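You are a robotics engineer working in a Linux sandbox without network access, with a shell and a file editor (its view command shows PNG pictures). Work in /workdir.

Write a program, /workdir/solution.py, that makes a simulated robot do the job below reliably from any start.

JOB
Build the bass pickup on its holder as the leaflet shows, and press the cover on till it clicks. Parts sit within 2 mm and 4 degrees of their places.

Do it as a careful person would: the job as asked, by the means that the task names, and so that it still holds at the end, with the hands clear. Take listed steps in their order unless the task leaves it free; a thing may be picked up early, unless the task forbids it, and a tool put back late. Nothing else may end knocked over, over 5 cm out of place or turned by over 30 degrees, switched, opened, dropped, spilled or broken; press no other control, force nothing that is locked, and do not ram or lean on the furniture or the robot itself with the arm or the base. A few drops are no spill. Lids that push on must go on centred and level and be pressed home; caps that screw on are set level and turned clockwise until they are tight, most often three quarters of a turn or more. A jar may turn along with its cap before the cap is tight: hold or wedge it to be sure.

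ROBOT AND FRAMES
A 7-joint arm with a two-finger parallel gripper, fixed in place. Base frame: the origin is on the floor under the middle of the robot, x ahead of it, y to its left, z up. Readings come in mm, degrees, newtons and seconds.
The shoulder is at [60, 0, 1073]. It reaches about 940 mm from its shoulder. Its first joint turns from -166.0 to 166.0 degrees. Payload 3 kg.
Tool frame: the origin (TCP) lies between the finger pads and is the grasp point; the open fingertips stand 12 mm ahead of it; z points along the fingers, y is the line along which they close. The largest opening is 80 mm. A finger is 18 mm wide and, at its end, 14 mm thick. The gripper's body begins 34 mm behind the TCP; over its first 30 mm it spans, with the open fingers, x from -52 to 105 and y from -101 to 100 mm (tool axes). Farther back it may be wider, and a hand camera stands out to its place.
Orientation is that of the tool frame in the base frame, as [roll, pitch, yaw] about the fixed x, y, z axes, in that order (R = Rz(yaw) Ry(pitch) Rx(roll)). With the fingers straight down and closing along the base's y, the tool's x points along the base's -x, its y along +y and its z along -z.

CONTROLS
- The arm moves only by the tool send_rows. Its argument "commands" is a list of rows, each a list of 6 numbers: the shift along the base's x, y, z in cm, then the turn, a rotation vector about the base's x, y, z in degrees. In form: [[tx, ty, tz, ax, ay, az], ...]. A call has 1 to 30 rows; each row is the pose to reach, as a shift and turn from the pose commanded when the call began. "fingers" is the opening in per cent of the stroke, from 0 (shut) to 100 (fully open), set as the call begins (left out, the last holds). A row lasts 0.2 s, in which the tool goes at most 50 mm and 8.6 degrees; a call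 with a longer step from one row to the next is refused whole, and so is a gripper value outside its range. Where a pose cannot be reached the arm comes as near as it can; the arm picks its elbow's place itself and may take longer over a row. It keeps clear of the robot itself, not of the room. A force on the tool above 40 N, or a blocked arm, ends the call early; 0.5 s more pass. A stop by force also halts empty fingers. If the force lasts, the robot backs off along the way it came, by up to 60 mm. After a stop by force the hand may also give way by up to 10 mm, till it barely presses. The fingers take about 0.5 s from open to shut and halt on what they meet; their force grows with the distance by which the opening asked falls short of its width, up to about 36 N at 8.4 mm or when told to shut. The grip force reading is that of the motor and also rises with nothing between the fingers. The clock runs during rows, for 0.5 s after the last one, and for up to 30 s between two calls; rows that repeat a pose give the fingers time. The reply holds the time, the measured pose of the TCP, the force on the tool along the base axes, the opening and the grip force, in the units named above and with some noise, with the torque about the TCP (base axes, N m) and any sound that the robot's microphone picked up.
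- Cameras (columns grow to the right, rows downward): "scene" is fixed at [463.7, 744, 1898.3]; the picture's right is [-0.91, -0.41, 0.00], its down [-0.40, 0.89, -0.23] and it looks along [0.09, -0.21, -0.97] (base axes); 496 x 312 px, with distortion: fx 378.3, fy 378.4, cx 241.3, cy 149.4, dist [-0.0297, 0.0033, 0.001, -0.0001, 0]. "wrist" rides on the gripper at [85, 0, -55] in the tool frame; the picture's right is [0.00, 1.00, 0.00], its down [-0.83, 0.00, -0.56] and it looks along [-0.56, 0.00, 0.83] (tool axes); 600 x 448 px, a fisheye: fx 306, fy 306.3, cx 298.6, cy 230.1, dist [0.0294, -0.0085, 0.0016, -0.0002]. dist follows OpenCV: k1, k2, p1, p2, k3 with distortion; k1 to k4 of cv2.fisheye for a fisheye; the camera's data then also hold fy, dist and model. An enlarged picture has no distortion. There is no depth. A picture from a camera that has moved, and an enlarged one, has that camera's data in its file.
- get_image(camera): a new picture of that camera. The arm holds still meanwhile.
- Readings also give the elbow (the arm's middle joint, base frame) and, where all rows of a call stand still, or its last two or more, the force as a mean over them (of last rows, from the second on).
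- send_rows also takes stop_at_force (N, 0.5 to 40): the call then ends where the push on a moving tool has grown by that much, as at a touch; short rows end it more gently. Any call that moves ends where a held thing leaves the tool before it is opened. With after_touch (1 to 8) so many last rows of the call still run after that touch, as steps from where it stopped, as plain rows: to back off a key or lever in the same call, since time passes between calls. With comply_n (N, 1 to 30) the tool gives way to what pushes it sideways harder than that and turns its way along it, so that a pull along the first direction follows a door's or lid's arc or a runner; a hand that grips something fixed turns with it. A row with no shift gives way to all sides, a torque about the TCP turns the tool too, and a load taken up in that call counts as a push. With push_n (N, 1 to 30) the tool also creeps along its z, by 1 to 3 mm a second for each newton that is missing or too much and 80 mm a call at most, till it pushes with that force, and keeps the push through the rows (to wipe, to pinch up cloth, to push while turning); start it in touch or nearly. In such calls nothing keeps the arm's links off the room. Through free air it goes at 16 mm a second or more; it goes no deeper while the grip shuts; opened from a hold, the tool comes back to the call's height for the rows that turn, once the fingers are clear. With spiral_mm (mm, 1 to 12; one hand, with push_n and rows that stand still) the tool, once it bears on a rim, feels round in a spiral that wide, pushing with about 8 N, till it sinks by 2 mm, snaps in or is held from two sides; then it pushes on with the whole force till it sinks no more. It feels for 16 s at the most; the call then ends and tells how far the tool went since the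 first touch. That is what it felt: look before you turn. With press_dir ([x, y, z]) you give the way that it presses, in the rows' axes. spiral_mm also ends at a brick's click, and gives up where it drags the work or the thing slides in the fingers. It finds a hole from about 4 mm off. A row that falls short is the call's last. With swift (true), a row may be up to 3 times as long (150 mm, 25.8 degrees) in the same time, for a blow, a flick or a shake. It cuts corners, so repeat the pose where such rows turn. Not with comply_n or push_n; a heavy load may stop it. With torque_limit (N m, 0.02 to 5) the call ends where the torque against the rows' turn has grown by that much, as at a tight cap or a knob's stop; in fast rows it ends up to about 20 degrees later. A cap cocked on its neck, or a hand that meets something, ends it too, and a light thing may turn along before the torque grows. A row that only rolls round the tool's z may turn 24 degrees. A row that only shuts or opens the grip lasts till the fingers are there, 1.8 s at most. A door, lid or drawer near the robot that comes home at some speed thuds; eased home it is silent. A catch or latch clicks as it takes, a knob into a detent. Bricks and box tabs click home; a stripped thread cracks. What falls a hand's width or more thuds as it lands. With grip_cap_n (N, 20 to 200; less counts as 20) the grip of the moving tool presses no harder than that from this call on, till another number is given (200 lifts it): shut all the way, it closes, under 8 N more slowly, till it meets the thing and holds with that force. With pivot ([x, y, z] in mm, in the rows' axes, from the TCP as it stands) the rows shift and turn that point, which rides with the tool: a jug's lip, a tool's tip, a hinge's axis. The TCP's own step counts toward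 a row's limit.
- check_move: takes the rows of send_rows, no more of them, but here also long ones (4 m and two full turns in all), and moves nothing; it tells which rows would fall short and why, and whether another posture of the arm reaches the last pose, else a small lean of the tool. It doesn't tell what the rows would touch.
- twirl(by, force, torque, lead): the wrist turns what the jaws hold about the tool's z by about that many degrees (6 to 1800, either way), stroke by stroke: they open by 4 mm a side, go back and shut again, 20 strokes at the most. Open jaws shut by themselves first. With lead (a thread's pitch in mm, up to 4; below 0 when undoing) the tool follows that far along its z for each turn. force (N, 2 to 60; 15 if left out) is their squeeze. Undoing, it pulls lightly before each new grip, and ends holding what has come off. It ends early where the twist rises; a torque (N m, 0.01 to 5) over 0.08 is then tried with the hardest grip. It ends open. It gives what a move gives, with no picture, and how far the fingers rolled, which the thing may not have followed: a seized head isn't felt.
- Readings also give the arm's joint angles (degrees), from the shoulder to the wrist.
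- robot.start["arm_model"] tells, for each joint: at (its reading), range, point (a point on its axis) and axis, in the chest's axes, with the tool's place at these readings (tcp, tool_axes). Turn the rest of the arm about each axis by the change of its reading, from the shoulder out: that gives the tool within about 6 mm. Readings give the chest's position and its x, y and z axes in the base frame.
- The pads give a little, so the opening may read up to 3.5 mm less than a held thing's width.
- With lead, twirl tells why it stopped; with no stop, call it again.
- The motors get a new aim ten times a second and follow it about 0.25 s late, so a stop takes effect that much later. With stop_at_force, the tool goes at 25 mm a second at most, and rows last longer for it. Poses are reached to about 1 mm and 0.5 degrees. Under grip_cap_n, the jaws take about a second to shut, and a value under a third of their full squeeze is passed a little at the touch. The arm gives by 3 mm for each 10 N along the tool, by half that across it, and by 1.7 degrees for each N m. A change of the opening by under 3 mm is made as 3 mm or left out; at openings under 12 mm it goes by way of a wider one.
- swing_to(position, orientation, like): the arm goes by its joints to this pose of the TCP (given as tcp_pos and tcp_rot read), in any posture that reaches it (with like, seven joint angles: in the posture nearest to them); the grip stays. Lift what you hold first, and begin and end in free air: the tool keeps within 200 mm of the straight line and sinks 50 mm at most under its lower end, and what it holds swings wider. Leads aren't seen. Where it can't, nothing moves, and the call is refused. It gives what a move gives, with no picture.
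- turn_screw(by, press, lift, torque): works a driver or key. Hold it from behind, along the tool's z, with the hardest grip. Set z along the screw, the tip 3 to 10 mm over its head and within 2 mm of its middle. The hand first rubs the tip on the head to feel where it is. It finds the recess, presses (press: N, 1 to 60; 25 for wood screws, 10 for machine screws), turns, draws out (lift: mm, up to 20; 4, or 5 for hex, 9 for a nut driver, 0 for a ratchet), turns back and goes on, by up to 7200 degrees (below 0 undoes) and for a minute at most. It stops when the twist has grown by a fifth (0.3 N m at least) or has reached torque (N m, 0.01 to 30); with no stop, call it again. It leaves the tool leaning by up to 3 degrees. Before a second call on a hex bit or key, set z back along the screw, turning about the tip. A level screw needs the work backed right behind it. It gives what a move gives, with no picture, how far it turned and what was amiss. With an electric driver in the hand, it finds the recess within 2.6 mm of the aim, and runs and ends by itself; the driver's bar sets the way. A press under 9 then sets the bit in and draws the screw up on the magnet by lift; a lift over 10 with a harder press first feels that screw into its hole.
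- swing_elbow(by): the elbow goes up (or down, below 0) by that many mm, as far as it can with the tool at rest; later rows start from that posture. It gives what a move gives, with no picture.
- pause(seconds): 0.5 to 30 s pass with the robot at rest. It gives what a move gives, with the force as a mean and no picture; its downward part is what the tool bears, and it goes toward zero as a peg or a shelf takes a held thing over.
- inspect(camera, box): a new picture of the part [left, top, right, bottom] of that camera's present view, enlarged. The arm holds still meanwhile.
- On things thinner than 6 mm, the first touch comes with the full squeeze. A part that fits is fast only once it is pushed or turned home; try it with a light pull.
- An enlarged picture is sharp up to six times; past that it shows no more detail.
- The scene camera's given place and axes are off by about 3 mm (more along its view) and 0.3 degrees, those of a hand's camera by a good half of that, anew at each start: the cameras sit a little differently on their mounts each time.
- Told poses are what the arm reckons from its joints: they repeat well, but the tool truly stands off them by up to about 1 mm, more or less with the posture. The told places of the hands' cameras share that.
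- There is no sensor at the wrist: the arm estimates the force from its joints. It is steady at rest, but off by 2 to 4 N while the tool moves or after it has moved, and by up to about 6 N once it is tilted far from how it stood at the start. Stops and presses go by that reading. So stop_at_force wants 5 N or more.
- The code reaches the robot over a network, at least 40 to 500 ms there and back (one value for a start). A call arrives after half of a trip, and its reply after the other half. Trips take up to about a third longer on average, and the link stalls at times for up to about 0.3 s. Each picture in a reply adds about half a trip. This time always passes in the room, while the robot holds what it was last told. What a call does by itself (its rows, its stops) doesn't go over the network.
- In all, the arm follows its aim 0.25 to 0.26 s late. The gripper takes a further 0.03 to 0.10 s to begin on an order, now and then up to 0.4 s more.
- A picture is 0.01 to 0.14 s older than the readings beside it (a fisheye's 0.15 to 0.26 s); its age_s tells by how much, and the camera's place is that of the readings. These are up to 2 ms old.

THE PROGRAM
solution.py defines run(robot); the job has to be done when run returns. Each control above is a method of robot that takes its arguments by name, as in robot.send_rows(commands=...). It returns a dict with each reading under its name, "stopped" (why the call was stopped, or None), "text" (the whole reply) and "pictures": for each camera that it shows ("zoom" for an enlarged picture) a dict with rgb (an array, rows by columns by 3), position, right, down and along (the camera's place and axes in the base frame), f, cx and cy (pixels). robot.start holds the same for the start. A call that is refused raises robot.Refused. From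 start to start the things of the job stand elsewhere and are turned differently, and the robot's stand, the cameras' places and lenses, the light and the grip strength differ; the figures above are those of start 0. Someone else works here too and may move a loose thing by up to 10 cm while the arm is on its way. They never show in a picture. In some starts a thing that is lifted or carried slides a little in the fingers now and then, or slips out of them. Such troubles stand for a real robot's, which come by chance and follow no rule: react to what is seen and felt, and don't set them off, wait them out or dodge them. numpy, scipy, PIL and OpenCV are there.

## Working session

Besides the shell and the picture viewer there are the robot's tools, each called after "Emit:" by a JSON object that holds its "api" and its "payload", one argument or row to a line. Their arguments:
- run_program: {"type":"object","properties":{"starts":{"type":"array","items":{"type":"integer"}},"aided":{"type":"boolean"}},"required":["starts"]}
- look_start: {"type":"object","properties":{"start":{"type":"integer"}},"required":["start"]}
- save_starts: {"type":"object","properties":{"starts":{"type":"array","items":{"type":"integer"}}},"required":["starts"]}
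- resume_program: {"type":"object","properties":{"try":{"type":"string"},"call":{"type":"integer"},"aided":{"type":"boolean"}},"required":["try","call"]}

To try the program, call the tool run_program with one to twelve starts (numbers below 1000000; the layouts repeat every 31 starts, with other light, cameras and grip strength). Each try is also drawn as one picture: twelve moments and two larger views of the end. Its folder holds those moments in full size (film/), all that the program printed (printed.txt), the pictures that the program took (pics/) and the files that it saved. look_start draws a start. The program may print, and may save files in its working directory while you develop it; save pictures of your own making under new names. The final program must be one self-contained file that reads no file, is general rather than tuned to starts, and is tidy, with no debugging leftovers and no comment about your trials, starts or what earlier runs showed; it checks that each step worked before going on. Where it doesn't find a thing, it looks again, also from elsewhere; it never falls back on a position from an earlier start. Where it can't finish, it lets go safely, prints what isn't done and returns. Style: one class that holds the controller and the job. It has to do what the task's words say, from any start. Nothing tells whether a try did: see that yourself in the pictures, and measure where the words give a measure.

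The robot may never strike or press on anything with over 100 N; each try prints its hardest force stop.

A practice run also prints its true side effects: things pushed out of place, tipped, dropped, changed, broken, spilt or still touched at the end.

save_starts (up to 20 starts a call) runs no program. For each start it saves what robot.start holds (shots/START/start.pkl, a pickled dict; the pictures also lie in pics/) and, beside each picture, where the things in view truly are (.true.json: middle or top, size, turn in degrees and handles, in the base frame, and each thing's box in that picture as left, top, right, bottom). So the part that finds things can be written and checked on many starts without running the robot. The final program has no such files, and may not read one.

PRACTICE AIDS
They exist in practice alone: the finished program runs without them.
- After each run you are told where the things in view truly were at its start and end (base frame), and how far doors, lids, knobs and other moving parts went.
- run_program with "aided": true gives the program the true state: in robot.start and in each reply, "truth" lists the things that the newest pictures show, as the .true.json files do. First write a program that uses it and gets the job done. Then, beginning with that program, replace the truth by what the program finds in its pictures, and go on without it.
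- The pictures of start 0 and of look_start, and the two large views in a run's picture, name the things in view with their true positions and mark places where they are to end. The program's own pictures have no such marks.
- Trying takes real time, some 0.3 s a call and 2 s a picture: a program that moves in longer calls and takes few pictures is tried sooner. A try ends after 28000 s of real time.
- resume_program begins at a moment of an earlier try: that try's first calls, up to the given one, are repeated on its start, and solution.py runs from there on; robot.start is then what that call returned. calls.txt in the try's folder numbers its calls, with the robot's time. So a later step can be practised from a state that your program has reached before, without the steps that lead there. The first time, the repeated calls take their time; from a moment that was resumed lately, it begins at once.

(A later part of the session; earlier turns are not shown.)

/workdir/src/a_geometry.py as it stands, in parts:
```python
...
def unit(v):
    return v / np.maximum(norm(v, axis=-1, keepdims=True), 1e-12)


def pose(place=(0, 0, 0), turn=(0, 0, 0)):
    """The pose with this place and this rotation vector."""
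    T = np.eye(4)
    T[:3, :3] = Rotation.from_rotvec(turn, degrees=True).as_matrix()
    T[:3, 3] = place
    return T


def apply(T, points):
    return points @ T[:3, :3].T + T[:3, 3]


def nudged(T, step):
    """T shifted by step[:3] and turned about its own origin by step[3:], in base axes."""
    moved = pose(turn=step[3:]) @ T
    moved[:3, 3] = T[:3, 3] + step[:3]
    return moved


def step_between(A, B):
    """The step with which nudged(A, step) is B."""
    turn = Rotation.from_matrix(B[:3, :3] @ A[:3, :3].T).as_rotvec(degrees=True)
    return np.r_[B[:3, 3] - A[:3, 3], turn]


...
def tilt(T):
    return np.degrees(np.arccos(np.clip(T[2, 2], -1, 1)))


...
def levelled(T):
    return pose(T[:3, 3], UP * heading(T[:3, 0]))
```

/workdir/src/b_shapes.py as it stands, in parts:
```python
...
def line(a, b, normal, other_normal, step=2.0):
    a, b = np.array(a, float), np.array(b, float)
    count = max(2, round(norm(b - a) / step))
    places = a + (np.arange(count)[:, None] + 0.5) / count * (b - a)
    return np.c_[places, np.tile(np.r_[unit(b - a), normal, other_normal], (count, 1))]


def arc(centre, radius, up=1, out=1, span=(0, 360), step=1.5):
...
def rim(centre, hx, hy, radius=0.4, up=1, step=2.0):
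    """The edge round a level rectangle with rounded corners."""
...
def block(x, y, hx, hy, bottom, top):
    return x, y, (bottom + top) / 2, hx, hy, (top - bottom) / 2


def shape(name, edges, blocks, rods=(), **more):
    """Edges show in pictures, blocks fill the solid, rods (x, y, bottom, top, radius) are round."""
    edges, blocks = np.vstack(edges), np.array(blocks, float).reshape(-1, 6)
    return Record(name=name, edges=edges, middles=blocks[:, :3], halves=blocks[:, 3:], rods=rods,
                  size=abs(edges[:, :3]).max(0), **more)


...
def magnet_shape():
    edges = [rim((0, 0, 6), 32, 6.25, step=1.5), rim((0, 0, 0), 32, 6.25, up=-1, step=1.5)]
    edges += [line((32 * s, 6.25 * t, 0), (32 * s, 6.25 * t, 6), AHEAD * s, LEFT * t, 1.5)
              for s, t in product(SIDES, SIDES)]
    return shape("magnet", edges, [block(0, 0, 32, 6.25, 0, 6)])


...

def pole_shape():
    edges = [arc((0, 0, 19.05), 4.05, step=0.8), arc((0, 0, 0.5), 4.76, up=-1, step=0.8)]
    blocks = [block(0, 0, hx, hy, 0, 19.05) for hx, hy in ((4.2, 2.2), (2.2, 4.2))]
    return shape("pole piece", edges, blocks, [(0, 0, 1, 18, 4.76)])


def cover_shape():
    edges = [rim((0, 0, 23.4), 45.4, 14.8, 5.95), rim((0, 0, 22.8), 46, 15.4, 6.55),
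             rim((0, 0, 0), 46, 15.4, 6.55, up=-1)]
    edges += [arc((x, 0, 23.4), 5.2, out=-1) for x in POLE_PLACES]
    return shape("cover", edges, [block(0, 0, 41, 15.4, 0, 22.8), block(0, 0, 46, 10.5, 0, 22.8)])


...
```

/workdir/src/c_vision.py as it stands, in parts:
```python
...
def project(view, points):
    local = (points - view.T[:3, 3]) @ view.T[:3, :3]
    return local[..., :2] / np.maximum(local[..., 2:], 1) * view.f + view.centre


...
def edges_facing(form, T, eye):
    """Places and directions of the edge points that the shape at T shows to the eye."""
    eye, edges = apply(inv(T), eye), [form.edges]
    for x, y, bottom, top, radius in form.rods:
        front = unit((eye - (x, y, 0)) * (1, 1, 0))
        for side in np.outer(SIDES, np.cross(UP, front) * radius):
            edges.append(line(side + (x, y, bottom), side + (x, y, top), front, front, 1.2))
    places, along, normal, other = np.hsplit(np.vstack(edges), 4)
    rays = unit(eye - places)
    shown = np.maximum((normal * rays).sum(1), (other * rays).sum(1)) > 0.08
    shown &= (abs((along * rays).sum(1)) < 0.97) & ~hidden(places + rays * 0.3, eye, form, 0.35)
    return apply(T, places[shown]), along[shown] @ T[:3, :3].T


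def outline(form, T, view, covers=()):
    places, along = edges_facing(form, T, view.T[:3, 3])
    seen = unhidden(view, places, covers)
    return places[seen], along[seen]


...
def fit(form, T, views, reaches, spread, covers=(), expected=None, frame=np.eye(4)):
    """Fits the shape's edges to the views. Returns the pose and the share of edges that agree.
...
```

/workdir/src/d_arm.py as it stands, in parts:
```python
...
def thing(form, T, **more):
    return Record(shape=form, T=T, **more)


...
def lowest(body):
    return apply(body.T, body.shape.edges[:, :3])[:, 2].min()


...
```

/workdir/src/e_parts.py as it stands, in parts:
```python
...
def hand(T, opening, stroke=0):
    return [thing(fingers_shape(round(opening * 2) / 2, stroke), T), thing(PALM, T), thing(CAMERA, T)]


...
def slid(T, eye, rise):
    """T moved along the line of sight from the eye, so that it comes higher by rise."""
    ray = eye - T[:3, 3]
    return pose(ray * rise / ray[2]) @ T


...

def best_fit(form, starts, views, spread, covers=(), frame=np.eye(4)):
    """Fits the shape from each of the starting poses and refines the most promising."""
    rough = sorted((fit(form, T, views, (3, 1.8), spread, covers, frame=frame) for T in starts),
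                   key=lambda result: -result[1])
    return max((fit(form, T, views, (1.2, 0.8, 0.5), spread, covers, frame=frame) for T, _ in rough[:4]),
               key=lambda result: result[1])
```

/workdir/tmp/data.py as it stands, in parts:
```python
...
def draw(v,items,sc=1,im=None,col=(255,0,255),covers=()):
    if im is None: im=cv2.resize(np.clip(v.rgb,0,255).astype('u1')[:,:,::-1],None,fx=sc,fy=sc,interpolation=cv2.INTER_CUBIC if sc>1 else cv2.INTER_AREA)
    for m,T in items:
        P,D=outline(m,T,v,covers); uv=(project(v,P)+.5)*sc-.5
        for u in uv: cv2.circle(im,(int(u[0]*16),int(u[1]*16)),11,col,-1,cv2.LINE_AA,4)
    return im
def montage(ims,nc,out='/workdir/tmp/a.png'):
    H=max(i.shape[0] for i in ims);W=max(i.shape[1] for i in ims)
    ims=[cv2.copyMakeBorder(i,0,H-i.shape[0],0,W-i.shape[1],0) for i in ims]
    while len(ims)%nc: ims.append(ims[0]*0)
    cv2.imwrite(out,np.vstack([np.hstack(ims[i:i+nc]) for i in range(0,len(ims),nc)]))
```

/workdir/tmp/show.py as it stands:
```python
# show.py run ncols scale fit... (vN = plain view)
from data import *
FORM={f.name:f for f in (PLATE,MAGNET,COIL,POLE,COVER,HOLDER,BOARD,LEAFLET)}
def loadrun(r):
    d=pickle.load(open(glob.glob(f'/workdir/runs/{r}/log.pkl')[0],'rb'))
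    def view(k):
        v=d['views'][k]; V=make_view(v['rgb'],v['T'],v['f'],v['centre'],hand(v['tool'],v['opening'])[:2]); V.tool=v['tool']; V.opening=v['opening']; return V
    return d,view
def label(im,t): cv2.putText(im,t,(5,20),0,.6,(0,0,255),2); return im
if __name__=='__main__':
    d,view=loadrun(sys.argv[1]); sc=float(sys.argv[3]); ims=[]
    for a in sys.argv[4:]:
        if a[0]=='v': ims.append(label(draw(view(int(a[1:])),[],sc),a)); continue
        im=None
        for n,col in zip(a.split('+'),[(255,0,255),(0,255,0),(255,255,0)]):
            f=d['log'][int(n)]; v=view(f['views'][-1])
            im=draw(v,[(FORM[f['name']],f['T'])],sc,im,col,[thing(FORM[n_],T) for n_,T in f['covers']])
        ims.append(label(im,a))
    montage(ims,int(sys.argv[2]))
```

View /workdir/tmp/a.png

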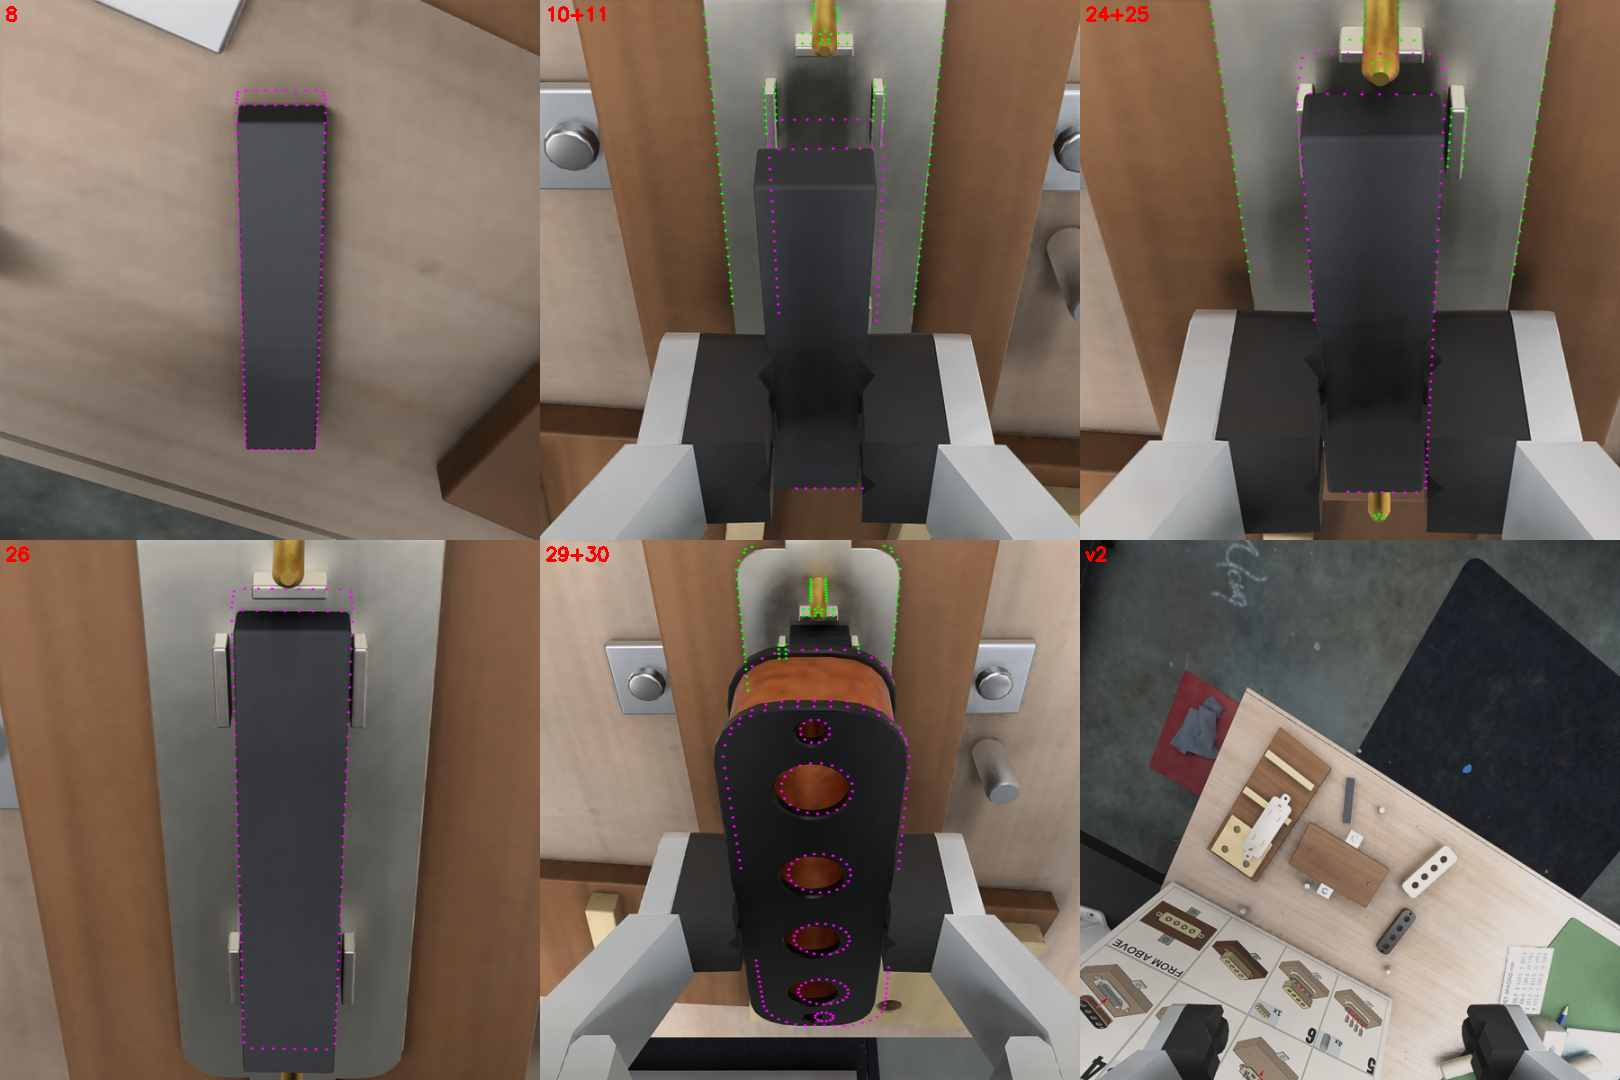

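```bash
cd /workdir && python - <<'E'
p='src/b_shapes.py'; s=open(p).read()
s=s.replace(s[s.index('def pole_shape'):s.index('def cover_shape')],'''def pole_shape():
    edges = []
    for up, end in ((1, 19.05), (-1, 0)):
        face, waist = arc((0, 0, end), 4.05, up, step=0.8), arc((0, 0, end - up * 1.1), 4.74, up, step=0.9)
        face[:, 9:] = 0.85 * face[:, 9:] + 0.53 * face[:, 6:9]
        waist[:, 6:9] = 0.85 * waist[:, 9:] + 0.53 * waist[:, 6:9]
        edges += [face, waist]
    blocks = [block(0, 0, hx, hy, 0, 19.05) for hx, hy in ((3.7, 2), (2, 3.7))]
    return shape("pole piece", edges, blocks, [(0, 0, 1.1, 18, 4.74)])


''')
s=s.replace('''    edges = [rim((0, 0, 6), 32, 6.25, step=1.5), rim((0, 0, 0), 32, 6.25, up=-1, step=1.5)]
''','''    edges = [rim((0, 0, 6), 32, 6.25), rim((0, 0, 0), 32, 6.25, up=-1)]
    edges += [line((32 * s, -6, z), (32 * s, 6, z), UP * up, AHEAD * s, 1) for s in SIDES for z, up in ((6, 1), (0, -1))]
''')
open(p,'w').write(s)
p='src/c_vision.py'; s=open(p).read()
s=s.replace('''    shown = np.maximum((normal * rays).sum(1), (other * rays).sum(1)) > 0.08
''','''    facing = np.sort([(normal * rays).sum(1), (other * rays).sum(1)], 0)
    blunt = abs((normal * other).sum(1) - 0.8) < 0.15
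    shown = np.where(blunt, facing[0] * facing[1] < 0, facing[1] > 0.08)
''')
open(p,'w').write(s)
p='src/e_parts.py'; s=open(p).read()
s=s[:s.index('def best_fit')]+'''def best_fit(form, starts, views, spread, covers=(), frame=np.eye(4)):
    """Fits the shape from each start, then tries round the best for a fit on the wrong edges."""
    def attempt(T, expected, reaches):
        T, score = fit(form, T, views, reaches, spread, covers, expected, frame)
        step = np.kron(np.eye(2), frame[:3, :3].T) @ step_between(expected, T) / spread
        return Record(T=T, score=score, merit=score - 0.004 * step @ step, expected=expected)

    best = max((attempt(T, T, (3, 2, 1.2, 0.8, 0.5)) for T in starts), key=lambda result: result.merit)
    ahead = unit((best.T - views[-1].T)[:3, 3] * (1, 1, 0))
    shifts = [pose(ahead * a + UP * b) for a, b in product(np.arange(-3, 4) * 1.3, np.arange(-2, 3) * 1.6)]
    return max((attempt(shift @ best.T, best.expected, (1.2, 0.8, 0.5)) for shift in shifts),
               key=lambda result: result.merit)


def likelier(plain, odd):
    """The plain fit, unless the odd one is clearly better."""
    return odd if odd.score > plain.score + 0.05 else plain


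def squared(T):
    """T turned the least way so that one of its axes is upright."""
    axis = abs(T[2, :3]).argmax()
    turn = Rotation.align_vectors([UP], [T[:3, axis] * np.sign(T[2, axis])])[0]
    return nudged(T, np.r_[0, 0, 0, turn.as_rotvec(degrees=True)])


def fit_resting(part, views, covers=(), rough=False):
    """Fits a part that lies level or leans; rough also tries other heights on its line of sight."""
    form, level = part.shape, thing(part.shape, squared(part.T))
    heights = BENCH + np.arange(0, 26, 4) - lowest(level) if rough else []
    starts = [level.T] + [slid(level.T, part.eye, rise) for rise in heights]
    plain = best_fit(form, starts, views, (3, 3, 2.5, 0.3, 0.3, 5), covers)
    turns = [(0, 0, 0), (18, 0, 0), (-18, 0, 0), (0, 9, 0), (0, -9, 0)] @ levelled(part.T)[:3, :3].T
    leaning = [nudged(T, np.r_[0, 0, 0, turn]) for T in starts[1::2] + [plain.T] for turn in turns]
    return likelier(plain, best_fit(form, [part.T] + leaning, views, (3, 3, 3, 6, 6, 5), covers))


def fit_held(part, tool, view):
    """Fits a part between the pads, where it was last known to be or where it may have slid."""
    moved = [tool @ nudged(part.in_hand, np.array([x, 0, z, 0, turn, 0]))
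             for x, z, turn in product((0, -4, 4), (0, 4), (0, -7, 7))]
    return likelier(best_fit(part.shape, moved[:1], [view], (0.7, 0.5, 0.7, 0.4, 0.6, 0.4), frame=tool),
                    best_fit(part.shape, moved, [view], (3, 0.5, 3, 0.6, 4, 0.6), frame=tool))


'''
open(p,'w').write(s)
E
cd tmp; cat > t_fit.py <<'E'
from show import *
np.set_printoptions(precision=2,suppress=True)
ims=[]
for r,ks in (('015_start21',(8,26,27,0)),('015_start3',(0,9,20,27,34,53))):
    d,view=loadrun(r)
    for k in ks:
        f=d['log'][k]; v=view(f['views'][-1]); form=FORM[f['name']]; t=time.time()
        p=thing(form,f['start'],eye=d['views'][3]['T'][:3,3]); R=fit_resting(p,[v],rough=len(f['starts'])>1)
        print(r,k,form.name,'%.2f %.2f'%(f['score'],R.score),R.T[:3,3],'%.1f'%tilt(R.T),'%.1fs'%(time.time()-t))
        if k in (8,26): ims.append(draw(v,[(form,R.T)],.9))
for r,ks in (('015_start21',(3,10,12,24,29,31)),('015_start3',(4,6,11,13,22,24,29,31,36,38,55,57))):
    d,view=loadrun(r); M=inv(d['views'][2]['tool'])@d['views'][2]['T']
    for k in ks:
        f=d['log'][k]; v=view(f['views'][-1]); form=FORM[f['name']]; t=time.time(); tool=v.T@inv(M); v.covers=hand(tool,v.opening)[:2]
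        H=inv(tool)@f['start']; N=pose(H[:3,3]*(1,0,1))@pose(turn=LEFT*np.degrees(np.arcsin(-H[0,2])))@DOWN@pose(turn=UP*180*(H[0,0]<0))
        p=thing(form,None,in_hand=N); R=fit_held(p,tool,v)
        print(r,k,form.name,'%.2f %.2f'%(f['score'],R.score),N[:3,3],step_between(N,inv(tool)@R.T),'%.1fs'%(time.time()-t))
        if (k in (10,24,29) and r[-1]=='1') or k==38: ims.append(draw(v,[(form,R.T)],.9))
montage(ims,3)
E
python t_fit.py
```

```text
015_start21 8 magnet 0.66 0.77 [428.86 555.23 900.  ] 0.1 0.6s
015_start21 26 magnet 0.60 0.83 [461.42 463.89 926.45] 4.7 0.4s
015_start21 27 coil 0.62 0.62 [600.99 417.08 899.87] 0.0 0.8s
015_start21 0 baseplate 0.57 0.56 [343.1  458.71 916.56] 0.1 1.1s
015_start3 0 baseplate 0.60 0.60 [310.58 558.82 909.86] 12.9 2.0s
015_start3 9 magnet 0.83 0.80 [491.17 535.57 898.72] 0.0 0.6s
015_start3 20 coil 0.63 0.64 [621.66 490.52 898.85] 0.0 0.9s
015_start3 27 pole piece 0.72 0.63 [412.64 325.35 899.53] 0.0 0.9s
015_start3 34 pole piece 0.74 0.77 [615.5  401.53 899.  ] 0.0 1.1s
015_start3 53 pole piece 0.77 0.78 [557.21 436.55 898.87] 0.0 0.8s
015_start21 3 baseplate 0.58 0.56 [22.63  0.   15.04] [ 1.38  0.06 -0.29  0.16  0.18  0.17] 1.0s
015_start21 10 magnet 0.22 0.64 [ 6.09  0.   13.46] [-0.5  -0.05 -0.76  0.06  3.38 -0.03] 1.1s
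015_start21 12 magnet 0.31 0.63 [ 6.09  0.   13.47] [-0.49 -0.02 -0.78  0.06  3.33 -0.05] 0.8s
015_start21 24 magnet 0.48 0.61 [ 5.83  0.   12.59] [-0.09 -0.02  0.05  0.02 -0.07  0.  ] 0.4s
015_start21 29 coil 0.16 0.66 [ 0.94  0.   14.13] [ 1.78 -0.08 -1.76  0.01  0.91  0.06] 0.7s
015_start21 31 coil 0.29 0.64 [ 1.17  0.   13.31] [ 1.62 -0.07 -1.01  0.    0.92  0.06] 1.1s
015_start3 4 baseplate 0.58 0.55 [21.75  0.   15.51] [ 0.57  0.24 -0.97  0.19  0.14  0.89] 1.1s
015_start3 6 baseplate 0.59 0.58 [22.01  0.   15.19] [ 0.23  0.26 -1.13  0.12 -0.15  0.88] 0.9s
015_start3 11 magnet 0.58 0.78 [-0.58  0.   12.24] [-2.53 -0.02  1.84 -0.06 -1.46  0.05] 0.5s
015_start3 13 magnet 0.57 0.69 [-2.43  0.   13.61] [-0.43  0.05 -1.22 -0.01 -2.58 -0.07] 0.8s
015_start3 22 coil 0.64 0.68 [ 0.05  0.   13.05] [-0.52 -0.04 -0.3  -0.03  0.74  0.09] 1.3s
015_start3 24 coil 0.65 0.67 [-0.45  0.   12.47] [ 0.08 -0.03  0.22 -0.03  0.08  0.09] 0.9s
015_start3 29 pole piece 0.57 0.83 [-7.57  0.   24.06] [-1.02  0.01 -0.66 -0.07  0.58 -0.03] 1.0s
015_start3 31 pole piece 0.86 0.77 [-10.     0.    24.13] [ 1.03  0.   -0.45 -0.08  0.83 -0.03] 0.7s
015_start3 36 pole piece 0.67 0.87 [-0.32  0.   22.68] [ 1.    0.08 -1.39  0.01  0.79 -0.  ] 0.4s
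015_start3 38 pole piece 0.74 0.86 [-0.27  0.   21.9 ] [ 0.98  0.06 -0.62  0.01  0.36 -0.  ] 0.4s
015_start3 55 pole piece 0.66 0.81 [-0.11  0.   22.38] [-0.75 -0.11  0.88  0.06  0.97  0.  ] 0.4s
015_start3 57 pole piece 0.72 0.82 [-1.34  0.   23.83] [ 0.19 -0.09 -0.3   0.08  0.41 -0.  ] 0.7s
```

View /workdir/tmp/a.png

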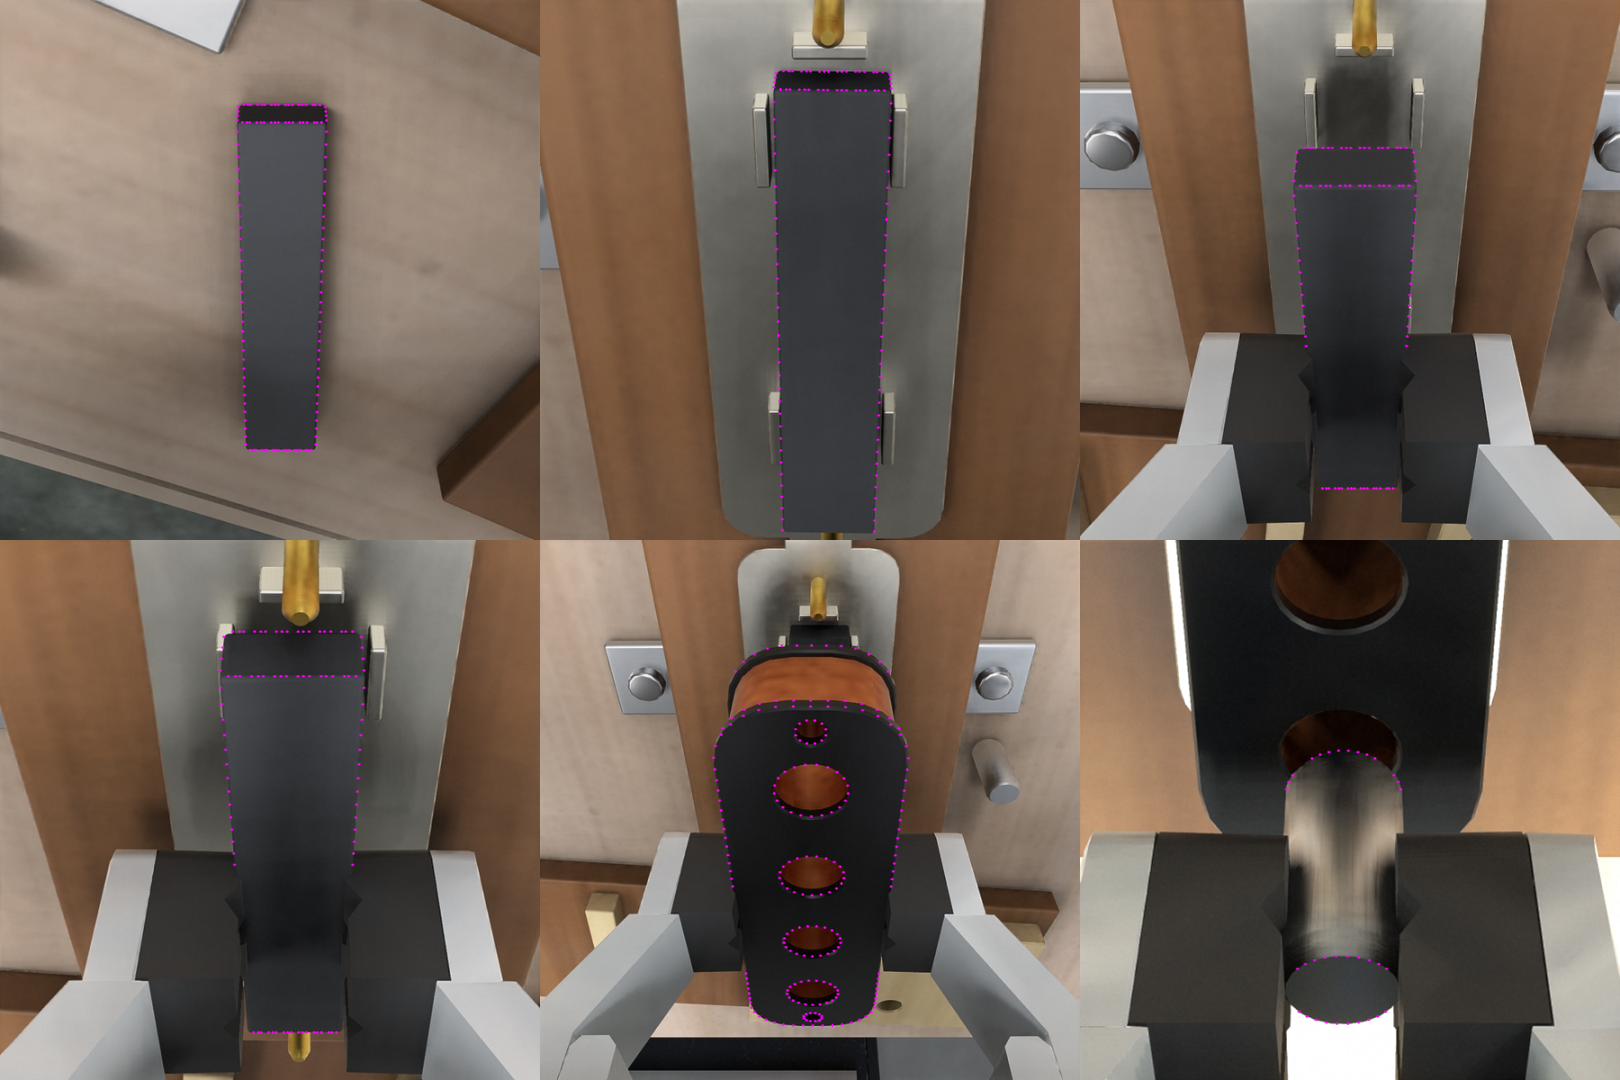

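```bash
cd /workdir/tmp; python - <<'E'
from show import *
d,view=loadrun('015_start3')
g=lambda im:(255*np.clip(im/160.,0,1)**.6).astype('u1')
ims=[]
for k,n,x in ((30,26,9.5),(41,51,-9.5),(29,32,36)):
    T=d['log'][n]['T']; v=view(k)
    T=fit(COIL,T,[v],(1,.6,.4),(1,1,.3,.1,.1,1))[0]
    P=project(v,apply(T,np.array([[x,0,13.8],[x,8,13.8]]))); c=P[0]; h=norm(P[1]-P[0]); s=270/h
    M=np.array([[s,0,270-c[0]*s],[0,s,270-c[1]*s]]); im=cv2.warpAffine(g(v.rgb[:,:,::-1]),M,(540,540),flags=cv2.INTER_CUBIC)
    for u in project(v,outline(COIL,T,v)[0]): cv2.circle(im,tuple(np.int32((M@np.r_[u,1])*16)),30,(0,255,0),-1,cv2.LINE_AA,4)
    ims.append(im); print(apply(inv(T),v.T[:3,3]))
montage(ims,3)
E
```

```text
[ 90.85564775  -1.51740036 150.43688579]
[ 57.03408117  -1.30866662 129.45065613]
[ 91.48858118  -2.34179865 124.47871664]
```

View /workdir/tmp/a.png

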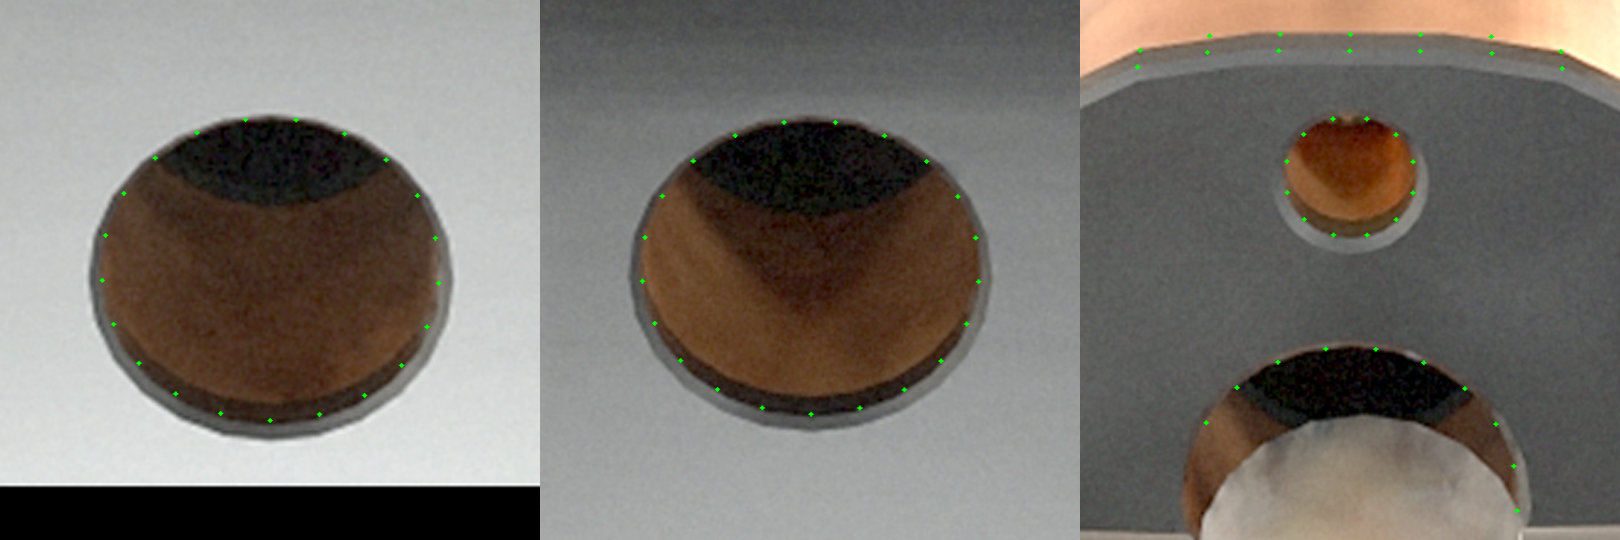

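```bash
cd /workdir && ls && ls tmp src && wc -l src/*.py && cat src/a_geometry.py src/b_shapes.py
```

```text
pics
runs
shots
solution.py
src
start0
tmp
src:
a_geometry.py
b_shapes.py
c_vision.py
d_arm.py
e_parts.py
f_job.py

tmp:
__pycache__
a.png
b.png
ba.pkl
ba.py
cand.pkl
data.py
dev.py
fing.py
fing2.py
fix.pkl
kin.py
leaf.py
leaf2.py
loose0.pkl
loose1.pkl
loose10.pkl
loose11.pkl
loose12.pkl
loose14.pkl
loose15.pkl
loose16.pkl
loose17.pkl
loose18.pkl
loose19.pkl
loose2.pkl
loose20.pkl
loose21.pkl
loose22.pkl
loose23.pkl
loose24.pkl
loose25.pkl
loose26.pkl
loose27.pkl
loose28.pkl
loose29.pkl
loose3.pkl
loose30.pkl
loose4.pkl
loose5.pkl
loose6.pkl
loose7.pkl
loose8.pkl
loose9.pkl
m1.py
m_scene0.png
m_scene1.png
m_scene2.png
m_scene3.png
m_wrist0.png
m_wrist1.png
mk.py
mont.py
ortho.py
ov.py
show.py
t2.py
t3.py
t4.py
t5.py
t6.py
t7.py
t8.py
t_fit.py
t_fix.py
t_off.py
t_parts.py
t_parts2.py
t_plan.py
truths.py
vis.py
wrap.py
   66 src/a_geometry.py
  165 src/b_shapes.py
  217 src/c_vision.py
  115 src/d_arm.py
  161 src/e_parts.py
  396 src/f_job.py
 1120 total
"""Builds a bass pickup on its holder: baseplate, magnet, coil, four pole pieces, cover.

Units are mm, degrees and newtons. A pose is a 4 x 4 matrix in the robot's base frame.
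"""
from functools import cache
from heapq import heapify, heappop, heappush
from itertools import product
from types import SimpleNamespace as Record

import cv2
import numpy as np
from numpy.linalg import inv, norm
from scipy.spatial.transform import Rotation

BENCH = 900.0
AHEAD, LEFT, UP = np.eye(3)
SIDES = (1, -1)


# ---------------------------------------------------------------- geometry

def unit(v):
    return v / np.maximum(norm(v, axis=-1, keepdims=True), 1e-12)


def pose(place=(0, 0, 0), turn=(0, 0, 0)):
    """The pose with this place and this rotation vector."""
    T = np.eye(4)
    T[:3, :3] = Rotation.from_rotvec(turn, degrees=True).as_matrix()
    T[:3, 3] = place
    return T


def apply(T, points):
    return points @ T[:3, :3].T + T[:3, 3]


def nudged(T, step):
    """T shifted by step[:3] and turned about its own origin by step[3:], in base axes."""
    moved = pose(turn=step[3:]) @ T
    moved[:3, 3] = T[:3, 3] + step[:3]
    return moved


def step_between(A, B):
    """The step with which nudged(A, step) is B."""
    turn = Rotation.from_matrix(B[:3, :3] @ A[:3, :3].T).as_rotvec(degrees=True)
    return np.r_[B[:3, 3] - A[:3, 3], turn]


def raised(T, height):
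    return pose(UP * height) @ T


def tilt(T):
    return np.degrees(np.arccos(np.clip(T[2, 2], -1, 1)))


def heading(v):
    return np.degrees(np.arctan2(v[1], v[0]))


def levelled(T):
    return pose(T[:3, 3], UP * heading(T[:3, 0]))


# ---------------------------------------------------------------- shapes
# An edge is a row of sample points: place, direction, and the normals of its two faces.
# A shape has its origin in the middle of its underside and its length along x.

def line(a, b, normal, other_normal, step=2.0):
    a, b = np.array(a, float), np.array(b, float)
    count = max(2, round(norm(b - a) / step))
    places = a + (np.arange(count)[:, None] + 0.5) / count * (b - a)
    return np.c_[places, np.tile(np.r_[unit(b - a), normal, other_normal], (count, 1))]


def arc(centre, radius, up=1, out=1, span=(0, 360), step=1.5):
    first, last = np.radians(span)
    count = max(2, round((last - first) * radius / step))
    angles = first + (last - first) * (np.arange(count) + 0.5) / count
    spokes = np.c_[np.cos(angles), np.sin(angles), 0 * angles]
    return np.c_[centre + radius * spokes, np.cross(UP, spokes),
                 np.tile(UP * up, (count, 1)), spokes * out]


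def rim(centre, hx, hy, radius=0.4, up=1, step=2.0):
    """The edge round a level rectangle with rounded corners."""
    x, y, edges = hx - radius, hy - radius, []
    for s in SIDES:
        if x > 1:
            edges.append(line((-x, s * hy, 0), (x, s * hy, 0), UP * up, LEFT * s, step))
        if y > 1:
            edges.append(line((s * hx, -y, 0), (s * hx, y, 0), UP * up, AHEAD * s, step))
    if radius > 2:
        for k, corner in enumerate([(x, y, 0), (-x, y, 0), (-x, -y, 0), (x, -y, 0)]):
            edges.append(arc(corner, radius, up, span=(90 * k, 90 * k + 90), step=step))
    return np.vstack(edges) + np.r_[centre, np.zeros(9)]


def block(x, y, hx, hy, bottom, top):
    return x, y, (bottom + top) / 2, hx, hy, (top - bottom) / 2


def shape(name, edges, blocks, rods=(), **more):
    """Edges show in pictures, blocks fill the solid, rods (x, y, bottom, top, radius) are round."""
    edges, blocks = np.vstack(edges), np.array(blocks, float).reshape(-1, 6)
    return Record(name=name, edges=edges, middles=blocks[:, :3], halves=blocks[:, 3:], rods=rods,
                  size=abs(edges[:, :3]).max(0), **more)


def middle(form, T):
    return apply(T, UP * form.size[2] / 2)


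def plate_shape():
    edges, blocks = [], [block(0, 0, 44.5, 16.5, 0, 2), block(0, 0, 56.5, 5, 0, 2)]
    for z, up in ((2, 1), (0, -1)):
        body, ears = rim((0, 0, z), 46.4, 16.5, 6.5, up), rim((0, 0, z), 58, 6.5, 5.4, up)
        edges += [body[abs(body[:, 1]) > 7.3], ears[abs(ears[:, 0]) > 47.4]]
    for s in SIDES:
        edges += [arc((s * 52, 0, 2), 2.15, out=-1, step=0.8), arc((s * 39, 0, 16.2), 0.67, step=0.8)]
        blocks.append(block(s * 39, 0, 1.2, 1.2, 2, 15.5))
        for x, y, hx, hy in ((33.35, 0, 0.75, 4), (21.8, 7.7, 5, 0.75), (21.8, -7.7, 5, 0.75)):
            edges.append(rim((s * x, y, 6.1), hx, hy, step=1.2))
            blocks.append(block(s * x, y, hx, hy, 2, 5.8))
    return shape("baseplate", edges, blocks, [(s * 39, 0, 2, 13, 1.5) for s in SIDES])


def magnet_shape():
    edges = [rim((0, 0, 6), 32, 6.25), rim((0, 0, 0), 32, 6.25, up=-1)]
    edges += [line((32 * s, -6, z), (32 * s, 6, z), UP * up, AHEAD * s, 1) for s in SIDES for z, up in ((6, 1), (0, -1))]
    edges += [line((32 * s, 6.25 * t, 0), (32 * s, 6.25 * t, 6), AHEAD * s, LEFT * t, 1.5)
              for s, t in product(SIDES, SIDES)]
    return shape("magnet", edges, [block(0, 0, 32, 6.25, 0, 6)])


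def coil_shape():
    edges = [rim((0, 0, z), 43, 12.5, 9.4, up) for z, up in ((13.8, 1), (12.6, -1), (0, -1))]
    edges += [arc((x, 0, 13.8), 5, out=-1) for x in POLE_PLACES]
    edges += [arc((s * 39, 0, 13.8), 1.92, out=-1, step=1) for s in SIDES]
    blocks = [block(0, 0, hx, hy, 0, 13.8) for hx, hy in ((34, 12.5), (40, 9.5), (43, 4))]
    return shape("coil", edges, blocks)


def pole_shape():
    edges = []
    for up, end in ((1, 19.05), (-1, 0)):
        face, waist = arc((0, 0, end), 4.05, up, step=0.8), arc((0, 0, end - up * 1.1), 4.74, up, step=0.9)
        face[:, 9:] = 0.85 * face[:, 9:] + 0.53 * face[:, 6:9]
        waist[:, 6:9] = 0.85 * waist[:, 9:] + 0.53 * waist[:, 6:9]
        edges += [face, waist]
    blocks = [block(0, 0, hx, hy, 0, 19.05) for hx, hy in ((3.7, 2), (2, 3.7))]
    return shape("pole piece", edges, blocks, [(0, 0, 1.1, 18, 4.74)])


def cover_shape():
    edges = [rim((0, 0, 23.4), 45.4, 14.8, 5.95), rim((0, 0, 22.8), 46, 15.4, 6.55),
             rim((0, 0, 0), 46, 15.4, 6.55, up=-1)]
    edges += [arc((x, 0, 23.4), 5.2, out=-1) for x in POLE_PLACES]
    return shape("cover", edges, [block(0, 0, 41, 15.4, 0, 22.8), block(0, 0, 46, 10.5, 0, 22.8)])


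def holder_shape():
    edges = [rim((0, 0, 21.3), 70, 36, 1.5, step=3), rim((0, 0, 0), 70, 36, 1.5, up=-1, step=3)]
    blocks = [block(0, 0, 70, 36, -20, 21.3)]
    for s in SIDES:
        tab = rim((0, s * 47, 3), 11.2, 11.2)
        edges += [tab[abs(tab[:, 1]) > 37], arc((s * 52, 0, 29.7), 0.58, step=0.4)]
        blocks += [block(0, s * 47, 11.2, 11.2, -20, 3), block(0, s * 47, 3.5, 3.5, -20, 6),
                   block(s * 52, 0, 1.2, 1.2, 21, 29)]
    return shape("holder", edges, blocks, [(s * 52, 0, 22.5, 26, 1.6) for s in SIDES])


def board_shape():
    slabs = [(0, 45, 105, 9), (67, 36, 32, 17), (-5.5, 40, 5, 17), (-65.5, 40, 5, 17)]
    edges = [rim((0, y, top), hx, hy, step=3) for y, hx, hy, top in slabs]
    return shape("parts board", edges, [block(0, y, hx, hy, -20, top) for y, hx, hy, top in slabs])


def leaflet_shape():
    """A leaning sheet in its own plane, y up its face: border, grid and the darkest drawings."""
    edges = [rim((0, 155, 0), 210, 152, step=12), rim((151, 68.5, 0), 45, 23.5, step=6)]
    edges += [line((-202, y, 0), (202, y, 0), UP, UP, 16) for y in (143, 276)]
    edges += [line((x, 10, 0), (x, 276, 0), UP, UP, 16) for x in (-101, 0, 101)]
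    for centre in ((-151.5, 208, 0), (50.5, 74, 0)):
        corners = np.add(centre, [(-45, 2, 0), (-21, 26, 0), (45, -1, 0), (21, -26, 0)])
        edges += [line(a, b, UP, UP, 6) for a, b in zip(corners, np.roll(corners, 1, 0))]
    return shape("leaflet", edges, [block(0, 155, 211, 153, -8, 0), block(0, 100, 200, 100, -170, 0)])


def solid(name, blocks, step):
    """A shape made of blocks alone."""
    edges = []
    for row in blocks:
        centre, half = np.array(row[:3]), np.array(row[3:])
        for axis, s, t in product(range(3), SIDES, SIDES):
            ends = centre + half * np.roll([(-1, s, t), (1, s, t)], axis, 1)
            edges += [line(*ends, UP, UP, step), np.c_[ends, np.zeros((2, 9))]]
    return shape(name, edges, blocks)


@cache
def fingers_shape(opening, stroke=0):
    """Both fingers in the tool's frame, with the room they sweep in closing by stroke."""
    steps = ((8.8, -stroke / 2, 14.3, -6, 12), (10, 9, 20, -15, -6), (11, 11, 26, -37, -15))
    return solid("fingers", [block(0, s * (opening + inner + outer) / 2, hx, (outer - inner) / 2, back, front)
                             for s in SIDES for hx, inner, outer, back, front in steps], 4)


def pads_shape(opening):
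    """The edges of the finger pads that the wrist camera sees."""
    ends = [((8.8, 9.27, -4.5), (8.8, 9.27, 7)), ((7, 8.25, -5.67), (-7, 8.25, -5.67)),
            ((6.56, 1, 11.2), (6.76, 9, 11.2)), ((-8.7, 0.7, -5.67), (-8.7, 7.5, -5.67)),
            ((8.8, 0.7, -5.67), (8.8, 9, -5.67)), ((8.8, -0.15, -5), (8.8, -0.15, 0)),
            ((-8.7, -0.15, -5), (-8.7, -0.15, 0))]
    edges = [line(*(np.array(pair) + LEFT * opening / 2) * (1, s, 1), AHEAD, AHEAD, 0.6)
             for pair in ends for s in SIDES]
    return shape("pads", edges, [block(0, 0, 0, 0, 0, 0)])


POLE_PLACES = (-28.5, -9.5, 9.5, 28.5)
PLATE, MAGNET, COIL, POLE, COVER = plate_shape(), magnet_shape(), coil_shape(), pole_shape(), cover_shape()
HOLDER, BOARD, LEAFLET = holder_shape(), board_shape(), leaflet_shape()
PALM = solid("palm", [block(0, 0, 21, 101, -46, -35), block(0, 0, 31, 103, -105, -46),
                      block(-27, 0, 27, 15, -85, -43)], 12)
CAMERA = solid("camera", [block(83, 0, 15, 14, -80, -51), block(103, 0, 5, 14, -80, -60),
                          block(55, 0, 30, 8, -100, -72)], 12)
LEAN = pose(turn=(60, 0, 0))
```

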